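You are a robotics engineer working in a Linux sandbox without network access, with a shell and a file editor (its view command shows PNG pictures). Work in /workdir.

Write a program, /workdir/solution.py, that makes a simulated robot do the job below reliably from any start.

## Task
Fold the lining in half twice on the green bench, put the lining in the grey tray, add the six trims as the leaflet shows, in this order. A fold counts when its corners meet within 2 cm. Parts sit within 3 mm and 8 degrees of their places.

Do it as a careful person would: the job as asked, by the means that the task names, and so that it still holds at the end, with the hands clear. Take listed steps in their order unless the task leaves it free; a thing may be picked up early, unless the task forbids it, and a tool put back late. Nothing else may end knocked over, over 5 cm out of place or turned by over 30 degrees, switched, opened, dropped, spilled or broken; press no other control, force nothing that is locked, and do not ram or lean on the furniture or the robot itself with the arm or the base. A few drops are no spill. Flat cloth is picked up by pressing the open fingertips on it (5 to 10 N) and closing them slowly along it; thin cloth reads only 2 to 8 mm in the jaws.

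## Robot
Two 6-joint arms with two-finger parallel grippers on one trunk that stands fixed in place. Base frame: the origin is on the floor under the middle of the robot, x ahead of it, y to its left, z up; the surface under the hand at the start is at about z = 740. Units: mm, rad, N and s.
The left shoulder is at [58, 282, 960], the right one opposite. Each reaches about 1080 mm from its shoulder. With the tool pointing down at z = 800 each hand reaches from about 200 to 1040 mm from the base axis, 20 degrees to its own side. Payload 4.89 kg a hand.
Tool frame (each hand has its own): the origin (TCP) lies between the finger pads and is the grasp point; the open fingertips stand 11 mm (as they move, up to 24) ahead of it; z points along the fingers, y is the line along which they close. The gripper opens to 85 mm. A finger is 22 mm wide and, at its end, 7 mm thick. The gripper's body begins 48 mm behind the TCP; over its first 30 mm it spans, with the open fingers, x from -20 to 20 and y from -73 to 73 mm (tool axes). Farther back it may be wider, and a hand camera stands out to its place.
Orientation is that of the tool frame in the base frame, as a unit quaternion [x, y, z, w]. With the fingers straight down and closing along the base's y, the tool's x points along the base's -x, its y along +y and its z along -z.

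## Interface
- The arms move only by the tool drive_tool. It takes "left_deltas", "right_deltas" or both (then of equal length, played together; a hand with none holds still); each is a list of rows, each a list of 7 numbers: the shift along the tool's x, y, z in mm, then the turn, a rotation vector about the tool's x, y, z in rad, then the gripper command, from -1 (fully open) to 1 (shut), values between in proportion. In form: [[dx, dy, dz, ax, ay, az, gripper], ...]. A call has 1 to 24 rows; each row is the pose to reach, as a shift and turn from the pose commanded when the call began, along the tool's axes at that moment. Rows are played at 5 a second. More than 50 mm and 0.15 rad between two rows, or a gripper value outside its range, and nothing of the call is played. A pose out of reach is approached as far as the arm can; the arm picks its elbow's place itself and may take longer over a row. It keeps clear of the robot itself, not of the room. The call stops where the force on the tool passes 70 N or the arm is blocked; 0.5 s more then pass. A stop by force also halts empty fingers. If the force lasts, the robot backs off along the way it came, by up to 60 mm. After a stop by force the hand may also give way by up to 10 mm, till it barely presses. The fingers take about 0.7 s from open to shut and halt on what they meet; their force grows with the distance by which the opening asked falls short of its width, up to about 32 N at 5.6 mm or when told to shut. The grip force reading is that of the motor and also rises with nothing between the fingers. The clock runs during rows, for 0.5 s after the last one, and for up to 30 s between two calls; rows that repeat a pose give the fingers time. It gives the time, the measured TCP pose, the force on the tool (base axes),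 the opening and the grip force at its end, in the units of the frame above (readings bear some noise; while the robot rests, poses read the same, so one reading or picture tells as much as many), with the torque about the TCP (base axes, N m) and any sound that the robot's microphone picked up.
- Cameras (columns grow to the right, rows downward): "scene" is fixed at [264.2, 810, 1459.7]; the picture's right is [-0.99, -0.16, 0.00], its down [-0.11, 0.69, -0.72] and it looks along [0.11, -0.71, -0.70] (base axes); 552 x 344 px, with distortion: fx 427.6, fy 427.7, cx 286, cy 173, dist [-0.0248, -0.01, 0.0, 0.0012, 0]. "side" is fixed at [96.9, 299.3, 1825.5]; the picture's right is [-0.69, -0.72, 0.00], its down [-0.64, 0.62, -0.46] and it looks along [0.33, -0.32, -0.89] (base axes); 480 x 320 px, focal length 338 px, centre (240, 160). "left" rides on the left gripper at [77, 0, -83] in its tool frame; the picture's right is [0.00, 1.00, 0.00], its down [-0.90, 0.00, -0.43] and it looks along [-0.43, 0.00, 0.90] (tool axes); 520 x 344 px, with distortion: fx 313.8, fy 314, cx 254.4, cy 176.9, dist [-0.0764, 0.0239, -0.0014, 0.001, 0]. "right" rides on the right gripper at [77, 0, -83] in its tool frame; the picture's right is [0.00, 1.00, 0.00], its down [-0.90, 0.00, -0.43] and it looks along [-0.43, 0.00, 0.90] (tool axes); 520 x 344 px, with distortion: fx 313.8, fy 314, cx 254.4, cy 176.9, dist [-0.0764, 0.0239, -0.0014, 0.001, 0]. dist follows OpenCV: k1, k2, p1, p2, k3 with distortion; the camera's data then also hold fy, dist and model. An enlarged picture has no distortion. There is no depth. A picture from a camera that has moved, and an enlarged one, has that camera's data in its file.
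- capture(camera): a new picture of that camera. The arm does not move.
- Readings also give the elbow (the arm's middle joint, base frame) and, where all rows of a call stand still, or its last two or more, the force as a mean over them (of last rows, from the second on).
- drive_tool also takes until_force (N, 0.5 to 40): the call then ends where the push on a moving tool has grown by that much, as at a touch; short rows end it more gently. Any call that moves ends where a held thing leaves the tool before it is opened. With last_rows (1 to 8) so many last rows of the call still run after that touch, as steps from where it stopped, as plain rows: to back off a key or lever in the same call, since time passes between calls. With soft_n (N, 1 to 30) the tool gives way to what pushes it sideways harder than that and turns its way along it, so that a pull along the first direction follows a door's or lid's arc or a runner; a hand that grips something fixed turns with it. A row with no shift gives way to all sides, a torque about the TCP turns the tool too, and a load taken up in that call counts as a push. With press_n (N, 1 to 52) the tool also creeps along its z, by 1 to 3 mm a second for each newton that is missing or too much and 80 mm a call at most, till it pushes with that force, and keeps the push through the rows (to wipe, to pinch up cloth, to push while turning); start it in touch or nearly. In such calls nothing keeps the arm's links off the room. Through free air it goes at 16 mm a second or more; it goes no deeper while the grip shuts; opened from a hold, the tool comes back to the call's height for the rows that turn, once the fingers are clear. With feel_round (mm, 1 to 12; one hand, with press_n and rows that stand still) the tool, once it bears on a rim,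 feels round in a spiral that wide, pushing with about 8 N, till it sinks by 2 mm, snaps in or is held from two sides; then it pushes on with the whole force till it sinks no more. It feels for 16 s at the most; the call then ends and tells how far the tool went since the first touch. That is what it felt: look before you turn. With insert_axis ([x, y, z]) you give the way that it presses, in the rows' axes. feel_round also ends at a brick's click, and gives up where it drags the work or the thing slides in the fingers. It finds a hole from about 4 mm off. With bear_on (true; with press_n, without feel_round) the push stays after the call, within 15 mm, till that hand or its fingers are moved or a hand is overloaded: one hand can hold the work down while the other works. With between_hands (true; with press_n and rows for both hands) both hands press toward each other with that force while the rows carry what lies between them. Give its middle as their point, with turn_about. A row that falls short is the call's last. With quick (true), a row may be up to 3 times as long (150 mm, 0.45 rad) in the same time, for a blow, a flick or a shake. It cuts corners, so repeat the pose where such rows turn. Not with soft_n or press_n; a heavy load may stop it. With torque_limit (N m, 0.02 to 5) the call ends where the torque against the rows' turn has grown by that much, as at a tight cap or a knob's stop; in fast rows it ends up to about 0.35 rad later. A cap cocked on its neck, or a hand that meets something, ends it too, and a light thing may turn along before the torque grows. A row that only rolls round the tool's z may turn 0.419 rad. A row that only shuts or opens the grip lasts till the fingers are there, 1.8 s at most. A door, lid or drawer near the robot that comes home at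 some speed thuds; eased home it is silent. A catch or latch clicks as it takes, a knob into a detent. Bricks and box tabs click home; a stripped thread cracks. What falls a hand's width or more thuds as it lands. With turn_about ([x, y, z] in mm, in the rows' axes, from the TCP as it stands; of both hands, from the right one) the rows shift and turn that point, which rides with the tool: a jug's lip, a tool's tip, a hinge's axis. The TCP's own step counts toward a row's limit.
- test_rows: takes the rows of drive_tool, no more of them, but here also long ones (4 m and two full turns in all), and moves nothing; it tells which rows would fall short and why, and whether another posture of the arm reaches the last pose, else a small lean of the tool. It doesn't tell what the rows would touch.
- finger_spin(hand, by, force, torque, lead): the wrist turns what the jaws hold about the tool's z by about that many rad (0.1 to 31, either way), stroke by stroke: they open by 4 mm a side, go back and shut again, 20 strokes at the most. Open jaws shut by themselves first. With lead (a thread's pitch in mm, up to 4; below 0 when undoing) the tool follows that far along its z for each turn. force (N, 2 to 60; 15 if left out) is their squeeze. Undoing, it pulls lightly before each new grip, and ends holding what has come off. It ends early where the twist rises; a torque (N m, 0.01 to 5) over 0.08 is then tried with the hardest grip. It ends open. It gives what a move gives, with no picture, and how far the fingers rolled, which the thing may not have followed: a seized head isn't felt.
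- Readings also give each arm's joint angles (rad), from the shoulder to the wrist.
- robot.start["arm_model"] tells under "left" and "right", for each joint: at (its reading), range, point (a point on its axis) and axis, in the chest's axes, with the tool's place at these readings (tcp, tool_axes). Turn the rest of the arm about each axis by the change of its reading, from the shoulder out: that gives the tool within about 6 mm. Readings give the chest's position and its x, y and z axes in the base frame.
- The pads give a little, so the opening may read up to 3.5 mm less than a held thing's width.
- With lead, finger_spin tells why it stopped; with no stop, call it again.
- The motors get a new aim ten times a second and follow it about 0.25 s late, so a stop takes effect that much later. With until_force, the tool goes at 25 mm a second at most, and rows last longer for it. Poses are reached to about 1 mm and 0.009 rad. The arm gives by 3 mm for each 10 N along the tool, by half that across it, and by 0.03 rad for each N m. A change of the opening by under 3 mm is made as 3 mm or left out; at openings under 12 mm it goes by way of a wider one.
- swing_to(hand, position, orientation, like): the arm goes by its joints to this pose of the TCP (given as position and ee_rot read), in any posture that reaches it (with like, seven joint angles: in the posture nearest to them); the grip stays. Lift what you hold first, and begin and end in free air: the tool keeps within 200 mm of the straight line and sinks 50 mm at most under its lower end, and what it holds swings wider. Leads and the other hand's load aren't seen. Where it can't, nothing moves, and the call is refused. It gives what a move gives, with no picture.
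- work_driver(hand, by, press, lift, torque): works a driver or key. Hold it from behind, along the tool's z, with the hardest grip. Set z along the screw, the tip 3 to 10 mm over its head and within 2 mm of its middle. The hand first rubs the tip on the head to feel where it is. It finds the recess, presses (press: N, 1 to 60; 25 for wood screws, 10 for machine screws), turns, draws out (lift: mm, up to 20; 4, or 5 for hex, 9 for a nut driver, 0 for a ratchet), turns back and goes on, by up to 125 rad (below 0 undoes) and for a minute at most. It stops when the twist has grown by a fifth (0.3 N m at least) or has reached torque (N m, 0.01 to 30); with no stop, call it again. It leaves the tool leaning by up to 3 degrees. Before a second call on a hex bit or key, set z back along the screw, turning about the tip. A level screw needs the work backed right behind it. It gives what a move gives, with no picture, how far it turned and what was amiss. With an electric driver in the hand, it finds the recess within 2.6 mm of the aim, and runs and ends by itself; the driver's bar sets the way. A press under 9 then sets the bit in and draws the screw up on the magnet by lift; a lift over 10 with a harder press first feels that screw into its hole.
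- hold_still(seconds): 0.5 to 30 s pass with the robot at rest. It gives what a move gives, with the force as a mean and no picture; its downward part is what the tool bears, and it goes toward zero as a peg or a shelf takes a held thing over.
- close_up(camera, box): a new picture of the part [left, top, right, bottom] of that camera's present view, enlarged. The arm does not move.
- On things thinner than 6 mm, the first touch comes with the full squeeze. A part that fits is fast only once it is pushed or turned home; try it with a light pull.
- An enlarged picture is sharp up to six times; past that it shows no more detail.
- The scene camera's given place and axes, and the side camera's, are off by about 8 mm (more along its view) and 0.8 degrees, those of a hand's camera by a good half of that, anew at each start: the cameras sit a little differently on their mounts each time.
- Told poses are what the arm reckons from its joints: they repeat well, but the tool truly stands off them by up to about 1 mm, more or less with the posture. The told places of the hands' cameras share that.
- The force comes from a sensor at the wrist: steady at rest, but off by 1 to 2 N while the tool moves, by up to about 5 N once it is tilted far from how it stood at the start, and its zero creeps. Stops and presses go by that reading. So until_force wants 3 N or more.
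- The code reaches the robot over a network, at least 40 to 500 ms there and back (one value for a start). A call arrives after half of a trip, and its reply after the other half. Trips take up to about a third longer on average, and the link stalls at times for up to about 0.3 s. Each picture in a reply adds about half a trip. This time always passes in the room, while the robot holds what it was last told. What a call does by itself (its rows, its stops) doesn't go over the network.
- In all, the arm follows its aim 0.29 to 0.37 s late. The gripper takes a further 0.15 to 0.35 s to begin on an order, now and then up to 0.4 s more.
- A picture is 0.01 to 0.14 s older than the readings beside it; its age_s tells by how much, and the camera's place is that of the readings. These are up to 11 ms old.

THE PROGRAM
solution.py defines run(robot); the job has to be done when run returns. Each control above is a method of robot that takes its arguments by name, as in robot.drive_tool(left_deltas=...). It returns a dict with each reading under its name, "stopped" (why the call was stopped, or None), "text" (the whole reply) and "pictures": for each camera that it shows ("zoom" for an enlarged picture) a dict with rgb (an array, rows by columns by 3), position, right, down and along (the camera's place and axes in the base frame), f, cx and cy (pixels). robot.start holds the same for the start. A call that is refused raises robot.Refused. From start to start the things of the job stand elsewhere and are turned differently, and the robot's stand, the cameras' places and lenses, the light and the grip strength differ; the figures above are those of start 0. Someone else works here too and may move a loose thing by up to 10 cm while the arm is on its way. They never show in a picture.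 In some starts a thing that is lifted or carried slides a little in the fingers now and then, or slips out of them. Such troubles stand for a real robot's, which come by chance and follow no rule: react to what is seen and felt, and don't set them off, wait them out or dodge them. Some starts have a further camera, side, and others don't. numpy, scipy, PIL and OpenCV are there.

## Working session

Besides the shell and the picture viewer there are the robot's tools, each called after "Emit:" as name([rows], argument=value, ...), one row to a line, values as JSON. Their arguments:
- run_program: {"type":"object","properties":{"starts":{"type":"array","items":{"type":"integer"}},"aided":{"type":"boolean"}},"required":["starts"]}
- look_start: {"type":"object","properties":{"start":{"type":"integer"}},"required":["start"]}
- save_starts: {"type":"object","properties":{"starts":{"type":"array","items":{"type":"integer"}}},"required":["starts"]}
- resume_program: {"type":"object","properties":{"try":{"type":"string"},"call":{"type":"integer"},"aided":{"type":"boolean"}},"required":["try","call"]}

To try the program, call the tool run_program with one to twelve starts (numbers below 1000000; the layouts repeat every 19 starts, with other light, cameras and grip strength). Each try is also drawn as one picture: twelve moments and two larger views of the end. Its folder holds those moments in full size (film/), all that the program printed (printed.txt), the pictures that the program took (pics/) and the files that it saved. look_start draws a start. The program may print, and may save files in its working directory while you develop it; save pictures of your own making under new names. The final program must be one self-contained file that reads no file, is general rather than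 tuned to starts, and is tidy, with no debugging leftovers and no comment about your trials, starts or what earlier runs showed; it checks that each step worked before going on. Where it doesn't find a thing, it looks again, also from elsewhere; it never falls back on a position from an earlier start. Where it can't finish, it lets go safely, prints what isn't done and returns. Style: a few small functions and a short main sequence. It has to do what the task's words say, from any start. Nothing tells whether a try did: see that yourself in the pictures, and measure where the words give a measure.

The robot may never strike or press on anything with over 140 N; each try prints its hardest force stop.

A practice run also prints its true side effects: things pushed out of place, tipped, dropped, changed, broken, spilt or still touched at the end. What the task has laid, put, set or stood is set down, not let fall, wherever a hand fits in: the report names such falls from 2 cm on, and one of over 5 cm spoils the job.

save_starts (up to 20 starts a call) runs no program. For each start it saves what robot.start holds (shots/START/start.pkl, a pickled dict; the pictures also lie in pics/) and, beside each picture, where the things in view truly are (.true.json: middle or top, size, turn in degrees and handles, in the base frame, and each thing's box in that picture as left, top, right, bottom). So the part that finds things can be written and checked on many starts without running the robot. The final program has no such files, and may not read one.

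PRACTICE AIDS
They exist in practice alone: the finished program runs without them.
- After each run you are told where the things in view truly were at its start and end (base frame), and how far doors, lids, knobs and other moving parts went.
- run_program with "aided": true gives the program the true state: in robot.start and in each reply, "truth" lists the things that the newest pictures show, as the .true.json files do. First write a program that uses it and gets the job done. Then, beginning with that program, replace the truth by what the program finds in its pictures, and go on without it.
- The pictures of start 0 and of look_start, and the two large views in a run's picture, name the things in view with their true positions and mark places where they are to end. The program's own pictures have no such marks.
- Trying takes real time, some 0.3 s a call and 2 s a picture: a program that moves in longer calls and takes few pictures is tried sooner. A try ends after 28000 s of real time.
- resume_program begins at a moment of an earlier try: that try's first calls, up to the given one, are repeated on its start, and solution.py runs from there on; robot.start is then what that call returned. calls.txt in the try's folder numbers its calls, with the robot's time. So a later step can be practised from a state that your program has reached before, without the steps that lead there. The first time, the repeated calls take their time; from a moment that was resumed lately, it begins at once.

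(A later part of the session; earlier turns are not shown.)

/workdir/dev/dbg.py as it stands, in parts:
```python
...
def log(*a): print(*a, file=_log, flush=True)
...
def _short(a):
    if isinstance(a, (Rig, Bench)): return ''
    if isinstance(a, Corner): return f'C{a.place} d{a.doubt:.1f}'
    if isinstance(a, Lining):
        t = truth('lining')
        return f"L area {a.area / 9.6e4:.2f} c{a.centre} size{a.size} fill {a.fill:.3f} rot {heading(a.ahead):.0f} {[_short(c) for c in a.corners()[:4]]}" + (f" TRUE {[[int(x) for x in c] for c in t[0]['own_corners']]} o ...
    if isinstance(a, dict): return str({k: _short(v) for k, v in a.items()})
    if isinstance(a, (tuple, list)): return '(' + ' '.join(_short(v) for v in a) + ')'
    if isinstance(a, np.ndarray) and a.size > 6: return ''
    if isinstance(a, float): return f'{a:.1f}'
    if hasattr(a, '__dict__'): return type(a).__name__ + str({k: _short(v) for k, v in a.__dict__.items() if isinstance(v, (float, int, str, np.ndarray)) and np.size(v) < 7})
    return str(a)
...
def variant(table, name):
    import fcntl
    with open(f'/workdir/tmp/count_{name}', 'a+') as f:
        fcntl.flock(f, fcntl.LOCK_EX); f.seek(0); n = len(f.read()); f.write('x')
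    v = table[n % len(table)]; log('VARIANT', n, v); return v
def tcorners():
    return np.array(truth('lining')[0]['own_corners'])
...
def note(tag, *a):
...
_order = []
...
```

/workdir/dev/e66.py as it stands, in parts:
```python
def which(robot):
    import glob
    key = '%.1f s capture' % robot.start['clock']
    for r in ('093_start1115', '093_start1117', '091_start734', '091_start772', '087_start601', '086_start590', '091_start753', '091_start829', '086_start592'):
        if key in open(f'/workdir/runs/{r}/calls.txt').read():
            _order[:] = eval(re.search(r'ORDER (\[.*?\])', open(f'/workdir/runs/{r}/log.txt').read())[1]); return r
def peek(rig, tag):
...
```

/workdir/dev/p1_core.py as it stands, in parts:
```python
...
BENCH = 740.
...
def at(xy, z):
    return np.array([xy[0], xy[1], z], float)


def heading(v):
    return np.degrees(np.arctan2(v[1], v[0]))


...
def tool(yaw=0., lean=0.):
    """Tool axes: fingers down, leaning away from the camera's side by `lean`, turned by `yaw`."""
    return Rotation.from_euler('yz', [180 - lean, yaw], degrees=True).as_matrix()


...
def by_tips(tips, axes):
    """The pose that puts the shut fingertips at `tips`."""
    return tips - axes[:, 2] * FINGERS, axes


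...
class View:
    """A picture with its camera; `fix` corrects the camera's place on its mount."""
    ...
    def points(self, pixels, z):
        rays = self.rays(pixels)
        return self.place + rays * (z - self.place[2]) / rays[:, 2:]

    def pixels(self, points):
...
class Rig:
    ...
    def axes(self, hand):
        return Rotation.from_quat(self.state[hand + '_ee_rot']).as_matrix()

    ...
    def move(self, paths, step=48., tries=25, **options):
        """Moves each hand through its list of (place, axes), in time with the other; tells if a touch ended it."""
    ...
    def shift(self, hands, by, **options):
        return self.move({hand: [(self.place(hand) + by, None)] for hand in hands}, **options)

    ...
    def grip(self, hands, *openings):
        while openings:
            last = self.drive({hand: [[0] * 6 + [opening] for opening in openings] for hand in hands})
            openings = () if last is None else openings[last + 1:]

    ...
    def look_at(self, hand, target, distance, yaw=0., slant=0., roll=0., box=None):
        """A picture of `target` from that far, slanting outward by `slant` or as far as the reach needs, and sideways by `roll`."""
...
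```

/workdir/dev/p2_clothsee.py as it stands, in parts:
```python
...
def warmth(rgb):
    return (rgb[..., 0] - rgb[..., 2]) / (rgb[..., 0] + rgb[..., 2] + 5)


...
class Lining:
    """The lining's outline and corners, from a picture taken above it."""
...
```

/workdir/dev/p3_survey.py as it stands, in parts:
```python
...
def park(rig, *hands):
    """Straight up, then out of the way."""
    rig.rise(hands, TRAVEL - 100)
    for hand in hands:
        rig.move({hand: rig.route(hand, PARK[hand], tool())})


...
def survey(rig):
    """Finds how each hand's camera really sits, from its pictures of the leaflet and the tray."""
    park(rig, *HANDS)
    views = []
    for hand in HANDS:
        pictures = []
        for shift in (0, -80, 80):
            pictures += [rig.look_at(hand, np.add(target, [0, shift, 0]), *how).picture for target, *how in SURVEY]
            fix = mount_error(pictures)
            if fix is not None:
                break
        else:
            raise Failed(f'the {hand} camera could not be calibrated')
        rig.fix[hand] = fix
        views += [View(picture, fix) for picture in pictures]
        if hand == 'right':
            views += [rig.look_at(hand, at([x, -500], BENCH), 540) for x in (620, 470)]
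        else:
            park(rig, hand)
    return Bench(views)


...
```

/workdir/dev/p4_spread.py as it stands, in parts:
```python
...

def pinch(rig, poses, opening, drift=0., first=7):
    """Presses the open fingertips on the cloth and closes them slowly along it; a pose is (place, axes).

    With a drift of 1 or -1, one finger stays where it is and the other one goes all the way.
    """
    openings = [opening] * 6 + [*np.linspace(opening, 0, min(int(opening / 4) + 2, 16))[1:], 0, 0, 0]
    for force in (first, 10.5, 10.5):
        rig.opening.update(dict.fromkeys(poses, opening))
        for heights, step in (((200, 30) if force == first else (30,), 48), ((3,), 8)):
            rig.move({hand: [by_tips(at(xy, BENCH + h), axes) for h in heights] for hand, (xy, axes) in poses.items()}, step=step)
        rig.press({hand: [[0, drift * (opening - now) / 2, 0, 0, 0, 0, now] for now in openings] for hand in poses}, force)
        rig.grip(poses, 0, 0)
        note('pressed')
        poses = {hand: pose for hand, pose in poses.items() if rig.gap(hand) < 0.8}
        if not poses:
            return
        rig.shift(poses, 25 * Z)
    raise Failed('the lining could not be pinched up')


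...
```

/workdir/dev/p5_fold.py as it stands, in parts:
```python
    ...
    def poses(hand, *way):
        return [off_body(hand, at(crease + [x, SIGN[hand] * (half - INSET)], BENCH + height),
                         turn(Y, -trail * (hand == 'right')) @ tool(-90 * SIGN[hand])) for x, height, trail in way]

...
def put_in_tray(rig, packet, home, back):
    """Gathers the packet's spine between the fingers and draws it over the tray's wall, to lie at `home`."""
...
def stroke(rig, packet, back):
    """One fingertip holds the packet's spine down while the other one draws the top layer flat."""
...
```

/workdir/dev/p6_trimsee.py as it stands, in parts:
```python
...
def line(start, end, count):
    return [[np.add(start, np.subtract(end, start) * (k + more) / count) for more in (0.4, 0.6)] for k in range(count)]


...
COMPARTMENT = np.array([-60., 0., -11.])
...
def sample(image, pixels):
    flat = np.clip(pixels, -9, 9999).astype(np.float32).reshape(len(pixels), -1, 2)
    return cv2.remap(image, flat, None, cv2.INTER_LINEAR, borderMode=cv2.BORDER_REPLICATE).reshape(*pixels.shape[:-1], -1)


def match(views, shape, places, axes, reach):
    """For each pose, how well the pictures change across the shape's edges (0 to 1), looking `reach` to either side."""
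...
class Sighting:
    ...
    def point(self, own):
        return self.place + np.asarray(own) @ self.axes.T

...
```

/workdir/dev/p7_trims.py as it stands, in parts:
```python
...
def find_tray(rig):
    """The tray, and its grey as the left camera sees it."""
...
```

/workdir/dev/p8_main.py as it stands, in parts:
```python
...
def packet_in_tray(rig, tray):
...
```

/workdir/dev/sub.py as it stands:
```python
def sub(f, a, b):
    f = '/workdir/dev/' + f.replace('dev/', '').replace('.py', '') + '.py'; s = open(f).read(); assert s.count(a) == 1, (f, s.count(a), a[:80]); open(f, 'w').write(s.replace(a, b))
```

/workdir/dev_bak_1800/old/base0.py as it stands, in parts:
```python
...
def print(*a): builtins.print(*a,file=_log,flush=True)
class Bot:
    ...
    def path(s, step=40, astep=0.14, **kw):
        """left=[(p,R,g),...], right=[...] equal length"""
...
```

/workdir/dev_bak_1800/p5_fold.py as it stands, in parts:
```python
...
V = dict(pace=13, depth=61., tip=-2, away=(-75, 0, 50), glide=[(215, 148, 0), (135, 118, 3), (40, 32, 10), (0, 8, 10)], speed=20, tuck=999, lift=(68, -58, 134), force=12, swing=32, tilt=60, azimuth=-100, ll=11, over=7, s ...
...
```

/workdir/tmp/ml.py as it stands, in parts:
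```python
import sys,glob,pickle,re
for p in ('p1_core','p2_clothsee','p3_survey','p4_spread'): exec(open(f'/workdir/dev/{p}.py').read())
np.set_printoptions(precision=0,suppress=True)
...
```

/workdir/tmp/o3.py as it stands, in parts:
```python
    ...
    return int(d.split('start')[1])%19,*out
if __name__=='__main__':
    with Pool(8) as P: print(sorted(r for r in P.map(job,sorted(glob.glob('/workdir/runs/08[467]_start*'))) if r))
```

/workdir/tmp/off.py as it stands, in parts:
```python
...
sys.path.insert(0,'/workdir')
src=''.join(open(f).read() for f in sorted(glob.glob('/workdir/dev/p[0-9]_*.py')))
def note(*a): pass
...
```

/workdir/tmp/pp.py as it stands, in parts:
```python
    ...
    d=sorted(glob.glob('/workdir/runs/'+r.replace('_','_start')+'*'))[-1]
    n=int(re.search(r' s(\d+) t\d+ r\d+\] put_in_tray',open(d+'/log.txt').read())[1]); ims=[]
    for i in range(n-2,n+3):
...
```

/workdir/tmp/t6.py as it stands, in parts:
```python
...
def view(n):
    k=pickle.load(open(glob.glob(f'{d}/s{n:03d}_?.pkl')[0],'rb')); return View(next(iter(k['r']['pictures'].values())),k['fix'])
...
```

View /workdir/tmp/a.png

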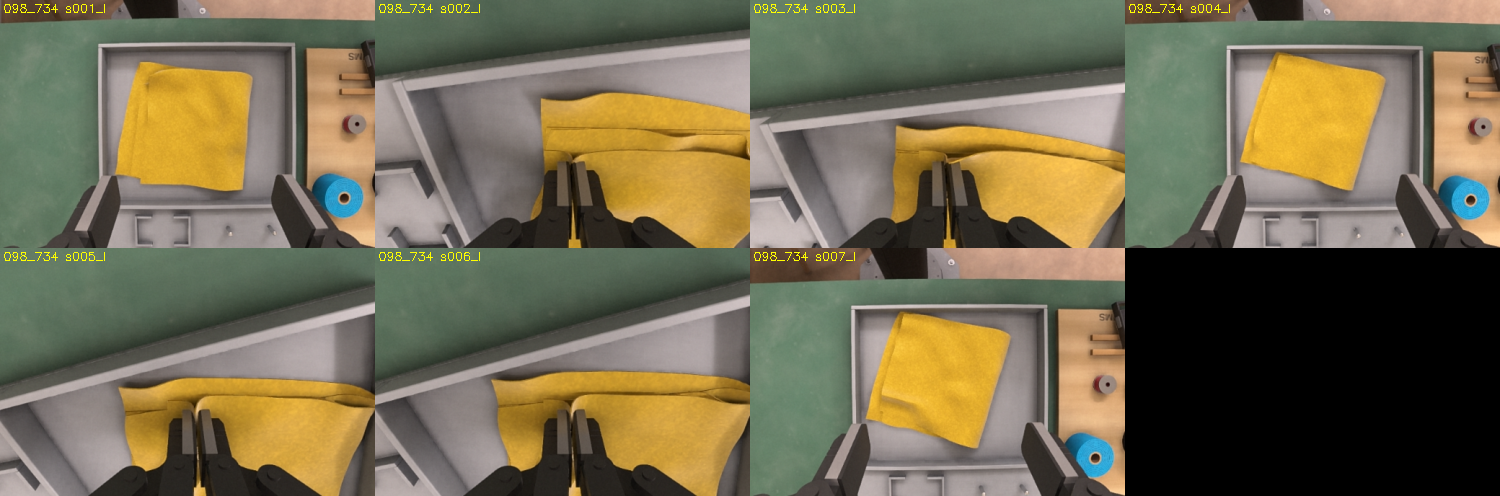

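```bash
cd /workdir; cat tmp/off.py; cat > tmp/sd.py <<'E'
import sys,glob,re,pickle; sys.path.insert(0,'/workdir/tmp')
exec(''.join(open(f).read() for f in sorted(glob.glob('/workdir/dev/p[0-9]_*.py'))))
def load(d,n):
    k=pickle.load(open(glob.glob(d+'/s%03d_*.pkl'%n)[0],'rb')); r=k['r']
    t=[t for t in r.get('truth') or [] if t['name']=='lining']
    return View(next(iter(r['pictures'].values())),k['fix']), np.array(t[0]['own_corners']) if t else None
def sides(run):
    for d in sorted(glob.glob(f'/workdir/runs/{run}_start*')):
        t=open(d+'/log.txt').read(); o=re.search(r'ORDER (\[.*?\])',t)
        for m in re.findall(r'SIDE (\d+)',t):
            n=int(m); yield d,n,eval(o[1])
if __name__=='__main__':
    ims=[]
    for d,n,o in sides('096'):
        v,c=load(d,n); top,_=load(d,n-1); p=Lining(top,750); c=c[o]
        R=np.c_[p.ahead,p.across]; origin=p.middle+R@(p.size/2*[1,-1])
        g=np.stack(np.meshgrid(np.arange(-90,10,.45),np.arange(-10,60,.45),indexing='ij'),-1)
        pts=origin+g@R.T; uv=v.pixels(np.concatenate([pts,np.full((*pts.shape[:2],1),749.)],-1)).astype(np.float32)
        im=cv2.remap(v.rgb,uv[...,0],uv[...,1],cv2.INTER_CUBIC)[:,:,::-1].copy()
        for k,q in enumerate(c):
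            q=v.points(v.pixels(q),749)[0,:2]; a=((q-origin)@R-[-90,-10])/.45
            cv2.circle(im,(int(a[1]),int(a[0])),2,[(255,0,0),(0,160,0),(0,0,0),(0,0,255)][k],-1)
        cv2.putText(im,d[-4:]+' %d'%n,(70,12),0,.4,(255,0,0)); ims.append(im)
    N=9
    while len(ims)%N: ims.append(0*ims[0])
    cv2.imwrite('/workdir/tmp/a.png',np.vstack([np.hstack(ims[i:i+N]) for i in range(0,len(ims),N)]))
E
python3 tmp/sd.py
```

```text
import json,glob,sys,numpy as np,cv2
sys.path.insert(0,'/workdir')
src=''.join(open(f).read() for f in sorted(glob.glob('/workdir/dev/p[0-9]_*.py')))
def note(*a): pass
exec(src)
def pic(f):
    j=json.load(open(f[:-4]+'.json')); j={k:(np.array(v) if isinstance(v,list) else v) for k,v in j.items()}
    j['rgb']=cv2.imread(f)[...,::-1].copy(); return j
def load(run):
    d='/workdir/runs/'+run.replace('_','_start')
    fs={h:[f for f in sorted(glob.glob(d+'/pics/*_%s.png'%h)) if not f.split('/')[-1].startswith('000')] for h in HANDS}
    fix={h:mount_error([pic(f) for f in fs[h][:6]]) for h in HANDS}
    bench=Bench([View(pic(f),fix['left']) for f in fs['left'][:6]]+[View(pic(f),fix['right']) for f in fs['right'][:8]])
    return fs,fix,bench
```

View /workdir/tmp/a.png

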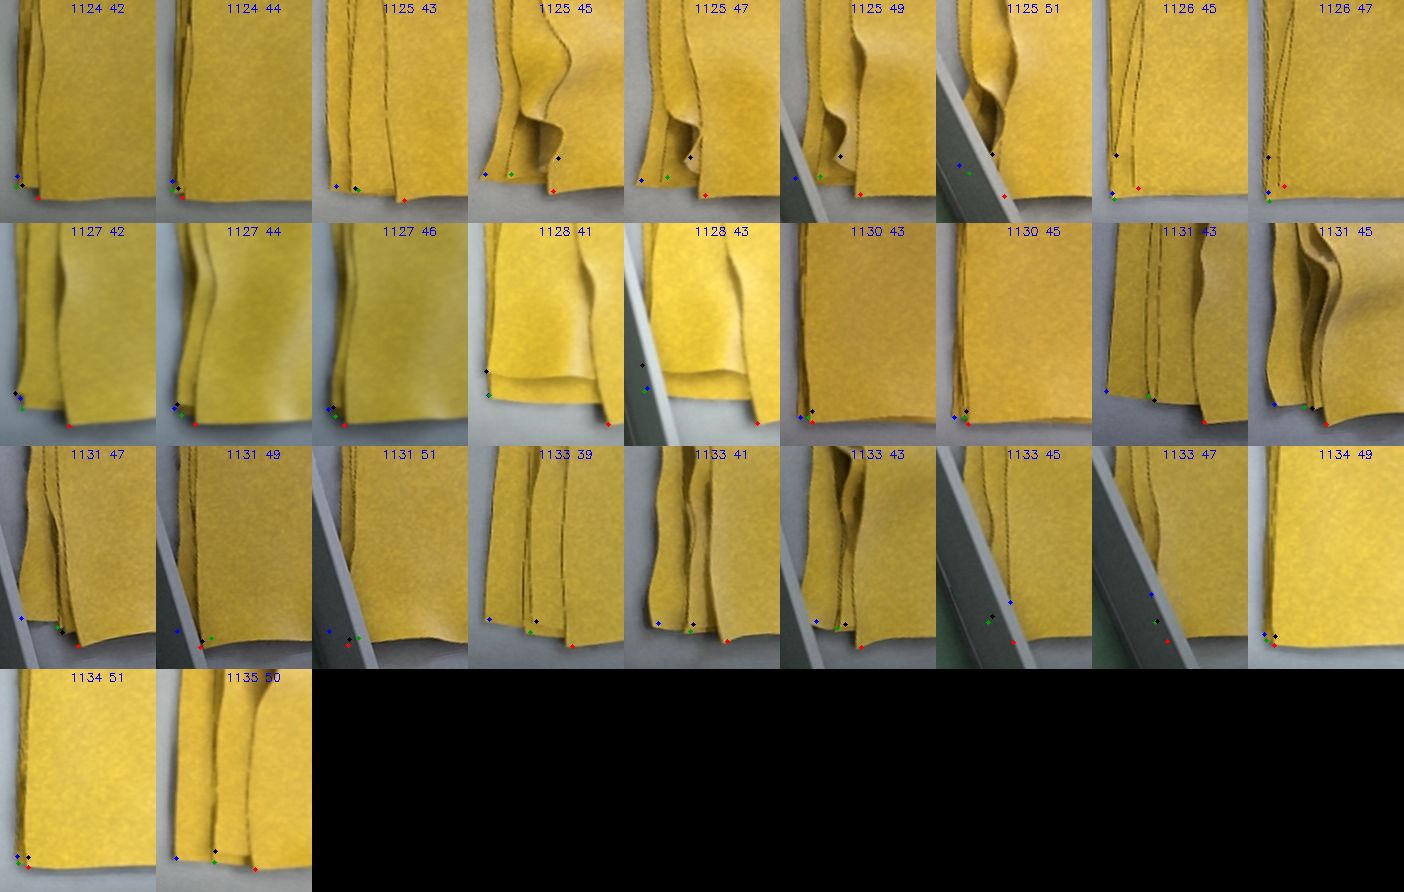

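```bash
cd /workdir; cat > tmp/det.py <<'E'
exec(open('/workdir/tmp/sd.py').read().split("if __name__")[0])
def measure(view, packet, T=0.05, dbg=False):
    square = np.c_[packet.ahead, packet.across]
    outline = (packet.outline - packet.middle) @ square
    front, side = outline[:, 0].max(), outline[outline[:, 0] > 40, 1].min()
    xs, ys = front + np.arange(-48, -18), side + np.arange(-5, 70, 0.5)
    own = np.stack(np.meshgrid(xs, ys, indexing='ij'), -1)
    spots = np.insert(packet.middle + own @ square.T, 2, 749, -1)
    shade = ndimage.gaussian_filter(sample(view.shade(0.4), view.pixels(spots))[..., :2].mean(-1), (2, 0.5))
    dark = ndimage.grey_closing(shade, (1, 9)) - shade
    lines = (dark > T) & (dark == ndimage.maximum_filter(dark, (1, 7)))
    inner = np.median(np.where(lines, ys, side).max(1))
    if dbg: print(np.round(dark.max(1).min(), 2), np.round(np.median(np.where(ys > inner + 6, dark, 0).max(1)), 3), np.round(np.median(np.where(abs(ys - inner) < 3, dark, 0).max(1)), 3), end=' ')
    top = outline[abs(outline[:, 1] - inner - 10) < 3, 0].max()
    low = outline[outline[:, 1] < max(inner - 4, side + 4), 0].max()
    return packet.middle + square @ [top, inner], np.array([top - low, inner - side])
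if __name__=='__main__':
  for run in sys.argv[1:]:
    for d,n,o in sides(run):
        v,c=load(d,n); top,_=load(d,n-1); p=Lining(top,750); c=c[o]; R=np.c_[p.ahead,p.across]
        print(d[-4:],n,end=' '); corner,off=measure(v,p,dbg=True); q=c[:,:2]@R
        print('err',np.round((corner-c[3,:2])@R),'off',np.round(off),'true',np.round([q[3,0]-q[:3,0].max(),q[3,1]-q[:,1].min()]))
E
python3 tmp/det.py 096
```

```text
1124 42 0.16 0.014 0.173 err [ 1. -1.] off [7. 6.] true [5. 9.]
1124 44 0.12 0.015 0.241 err [ 1. -2.] off [2. 0.] true [3. 4.]
1125 43 0.2 0.014 0.178 err [-0. -7.] off [ 3. 24.] true [ 5. 28.]
1125 45 0.12 0.012 0.208 err [ 0. -7.] off [ 5. 21.] true [ 7. 29.]
1125 47 0.1 0.018 0.167 err [-0. -3.] off [ 5. 24.] true [ 7. 27.]
1125 49 0.18 0.012 0.185 err [ 0. -2.] off [ 6. 24.] true [ 8. 28.]
1125 51 0.1 0.014 0.303 err [ 1. -5.] off [10. 16.] true [10. 17.]
1126 45 0.16 0.017 0.188 err [ 3. -3.] off [-1.  8.] true [-5. 10.]
1126 47 0.16 0.017 0.156 err [ 5. -2.] off [-0.  4.] true [-7.  6.]
1127 42 0.16 0.009 0.127 err [-1. -2.] off [ 8. 16.] true [ 7. 20.]
1127 44 0.12 0.008 0.103 err [-0.  4.] off [ 3. 10.] true [4. 7.]
1127 46 0.13 0.009 0.17 err [-1. -0.] off [2. 2.] true [4. 4.]
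1128 41 0.17 0.008 0.176 err [-0. -6.] off [10. 45.] true [13. 53.]
1128 43 0.07 0.009 0.159 err [-0. -6.] off [12. 44.] true [15. 51.]
1130 43 0.18 0.017 0.271 err [-1. -3.] off [1. 0.] true [2. 3.]
1130 45 0.13 0.015 0.259 err [-1. -5.] off [1. 0.] true [3. 5.]
1131 43 0.21 0.013 0.222 err [ 1. -2.] off [ 9. 36.] true [ 9. 39.]
1131 45 0.2 0.015 0.183 err [-1. -2.] off [ 8. 22.] true [ 7. 25.]
1131 47 0.45 0.018 0.172 err [-0. -3.] off [12. 20.] true [ 6. 23.]
1131 49 0.28 0.019 0.302 err [-1. -2.] off [6. 8.] true [ 2. 11.]
1131 51 0.02 0.016 0.134 err [-0.  2.] off [6. 6.] true [3. 5.]
1133 39 0.31 0.015 0.333 err [-0. -4.] off [ 5. 32.] true [ 6. 35.]
1133 41 0.35 0.014 0.39 err [ 0. -1.] off [ 3. 28.] true [ 4. 27.]
1133 43 0.2 0.016 0.167 err [-1. -3.] off [ 6. 22.] true [ 9. 23.]
1133 45 0.08 0.017 0.164 err [ 0. -3.] off [ 7. 22.] true [ 9. 14.]
1133 47 0.01 0.014 0.142 err [ 0. -3.] off [ 4. 18.] true [ 8. 12.]
1134 49 0.15 0.014 0.172 err [-0. -2.] off [2. 0.] true [2. 3.]
1134 51 0.14 0.013 0.222 err [ 0. -3.] off [2. 0.] true [2. 4.]
1135 50 0.33 0.01 0.143 err [ 0. -2.] off [ 3. 31.] true [ 3. 33.]
```

```bash
cd /workdir; cp -r dev dev_bak_2200; cat dev/sub.py; cat > tmp/ed.py <<'E'
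from sub import sub
sub('p4_spread', "def pinch(rig, poses, opening, drift=0., first=7):", "def pinch(rig, poses, opening, drift=0., first=7, floor=BENCH):")
sub('p4_spread', "by_tips(at(xy, BENCH + h), axes) for h in heights] for hand, (xy, axes) in poses.items()}, step=step)", "by_tips(at(xy, floor + h), axes) for h in heights] for hand, (xy, axes) in poses.items()}, step=step)")
open('dev/p5_fold.py','a').write('''

def top_corner(rig, packet):
    """The top layer's corner, and by how much it misses those beneath. From the side, each layer's edge shows as a dark line."""
    square = np.c_[packet.ahead, packet.across]
    outline = (packet.outline - packet.middle) @ square
    front, side = outline[:, 0].max(), outline[outline[:, 0] > 40, 1].min()
    view = rig.look_at('left', at(packet.middle + square @ [front - 28, side + 18], BENCH + 10), 200, roll=38)
    xs, ys = np.meshgrid(front + np.arange(-48, -18), side + np.arange(-5, 70, 0.5), indexing='ij')
    pixels = view.pixels(np.insert(packet.middle + np.stack([xs, ys], -1) @ square.T, 2, BENCH + 10, -1))
    shade = ndimage.gaussian_filter(sample(view.shade(0.4), pixels), (2, 0.5, 0))
    dark = ndimage.grey_closing(shade[..., 1], (1, 9)) - shade[..., 1]
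    on_cloth = ndimage.minimum_filter(warmth(np.exp(shade)), (1, 9)) > 0.2
    lines = (dark > 0.05) & (dark == ndimage.maximum_filter(dark, (1, 7))) & on_cloth
    edge = np.median(np.where(lines, ys, side).max(1)) + 2
    top, beneath = (outline[part, 0].max() for part in (np.abs(outline[:, 1] - edge - 8) < 3, outline[:, 1] < max(edge - 6, side + 4)))
    return packet.middle + square @ [top, edge], np.array([top - beneath, edge - side])


def move_corner(rig, packet, corner, miss):
    """Pinches up the top layer near its corner and lays it on those beneath; the pinch itself draws it in a little."""
    square = np.c_[packet.ahead, packet.across]
    pinch(rig, {'left': (corner + square @ [-30, 16], tool(heading(packet.across)))}, 30., 1, floor=BENCH + 7)
    place, way = rig.place('left'), square @ ([8, 2] - miss)
    note('stage', 'pinched')
    rig.move({'left': [(place + at(way * share, height), None) for share, height in ((0, 12), (1, 12), (1, 4))]}, step=6)
    rig.grip(['left'], 8, 14, 20, 26, 26, 26)
    rig.shift(['left'], 60 * Z, step=15)
''')
E
PYTHONPATH=dev python3 tmp/ed.py
cat > dev/e69.py <<'E'
_fw = folding_ways; V = {}
def folding_ways(lining): return _fw(lining)[::-1] if V['wrong'] else _fw(lining)
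def add_trim(*a): pass
def stow_lining(rig, packet):
    park(rig, 'right')
    tray = find_tray(rig)
    home, back = tray.point(COMPARTMENT), tray.axes[:2, 1]
    put_in_tray(rig, packet, home[:2] + 20 * back, back)
    for n, how in enumerate(V['plan'] + '.'):
        packet = packet_in_tray(rig, tray); note('stowed', packet, n)
        corner, miss = top_corner(rig, packet); log('SIDE', _n[0])
        log('MISS', np.round(miss), 'err', np.round((corner - tcorners()[_order[3], :2]) @ np.c_[packet.ahead, packet.across]), 'at', np.round(packet.middle - home[:2]), 'rot', round(heading(packet.across) - heading(back)))
        if np.linalg.norm(miss) < 11 or how == '.': break
        log('ACT', how)
        if how == 's': stroke(rig, packet, back)
        else: move_corner(rig, packet, corner, miss)
    return tray
_run3 = run
def run(robot):
    V.update(variant([dict(wrong=w, plan=p) for w, p in ((1, 'srr'), (1, 'rrs'), (0, 'rrs'))], 'e69')); _run3(robot)
E
cat > tmp/nu.py <<'E'
import glob,re,sys
for d in sorted(glob.glob(f'runs/{sys.argv[1]}_start*')):
    t=open(d+'/log.txt').read(); v=re.search(r'VARIANT \d+ (.*)',t)
    print(d[5:], v[1][:14] if v else '', end=' ')
    for l in t.split('\n'):
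        m=re.search(r'LAY (packet|tray\d*) .*?(\(.*?\)) (\(.*?\)) (\(.*?\)) = (\d+)',l)
        if m: print(m[2]+m[3]+m[4]+'='+m[5],end=' |\n        ' if m[1]=='packet' else ' ')
        m=re.search(r'LAY pinched.* g ([\d.]+)',l)
        if m: print('g'+m[1],end=' ')
        if l.startswith('MISS'): print(re.sub(r'\. +|\.(?=\])',' ',l[4:]).replace('[ ','[').replace(' ]',']'),end=' ')
        if l.startswith('ACT'): print('\n     ',l[4:],end=' ')
        if re.match(r'(fold_lining|stow_lining) FAILED|RESULT CRASH',l): print(l[:200],end=' ')
    print()
E
dev/mk e59 e69
```

```text
def sub(f, a, b):
    f = '/workdir/dev/' + f.replace('dev/', '').replace('.py', '') + '.py'; s = open(f).read(); assert s.count(a) == 1, (f, s.count(a), a[:80]); open(f, 'w').write(s.replace(a, b))
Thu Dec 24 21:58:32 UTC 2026
checked 1671 lines DUPLICATES {'folding_ways', 'stow_lining', 'run', 'note', 'find_lining', 'add_trim', 'first_fold', 'second_fold', 'survey'}
```

```bash
cd /workdir; cat > tmp/det.py <<'E'
exec(open('/workdir/tmp/sd.py').read().split("if __name__")[0])
class R_:
    def look_at(s,*a,**k): return v
for run in sys.argv[1:]:
    for d,n,o in sides(run):
        v,c=load(d,n); top,_=load(d,n-1); p=Lining(top,750); c=c[o]; R=np.c_[p.ahead,p.across]
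        corner,off=top_corner(R_(),p); q=c[:,:2]@R
        print(d[-4:],n,'e',np.round((corner-c[3,:2])@R).astype(int),np.round(off-[q[3,0]-q[:3,0].max(),q[3,1]-q[:,1].min()]).astype(int),end='; ')
E
python3 tmp/det.py 096
```

```text
1124 42 e [1 0] [ 2 -2]; 1124 44 e [1 0] [-1 -2]; 1125 43 e [ 0 -6] [-1 -3]; 1125 45 e [ 0 -6] [-2 -7]; 1125 47 e [ 0 -2] [-2 -3]; 1125 49 e [0 0] [-2 -2]; 1125 51 e [ 1 -3] [ 0 -1]; 1126 45 e [ 3 -1] [5 0]; 1126 47 e [ 5 -1] [ 7 -1]; 1127 42 e [-1 -1] [ 1 -3]; 1127 44 e [0 5] [2 4]; 1127 46 e [-1  2] [-2  1]; 1128 41 e [ 0 -5] [-3 -7]; 1128 43 e [ 0 -5] [-3 -6]; 1130 43 e [-1 -1] [-1 -1]; 1130 45 e [-1 -3] [-1 -3]; 1131 43 e [1 0] [ 0 -2]; 1131 45 e [-1 -1] [ 1 -1]; 1131 47 e [ 0 -2] [ 6 -3]; 1131 49 e [-1  0] [ 4 -2]; 1131 51 e [ 0 -2] [ 4 -3]; 1133 39 e [ 0 -3] [-1 -2]; 1133 41 e [1 0] [0 2]; 1133 43 e [-1 -2] [-2  0]; 1133 45 e [ 1 -2] [-2  9]; 1133 47 e [ -4 -19] [  8 -10]; 1134 49 e [0 0] [ 0 -1]; 1134 51 e [ 0 -1] [ 0 -2]; 1135 50 e [ 0 -1] [ 0 -1]; 
```

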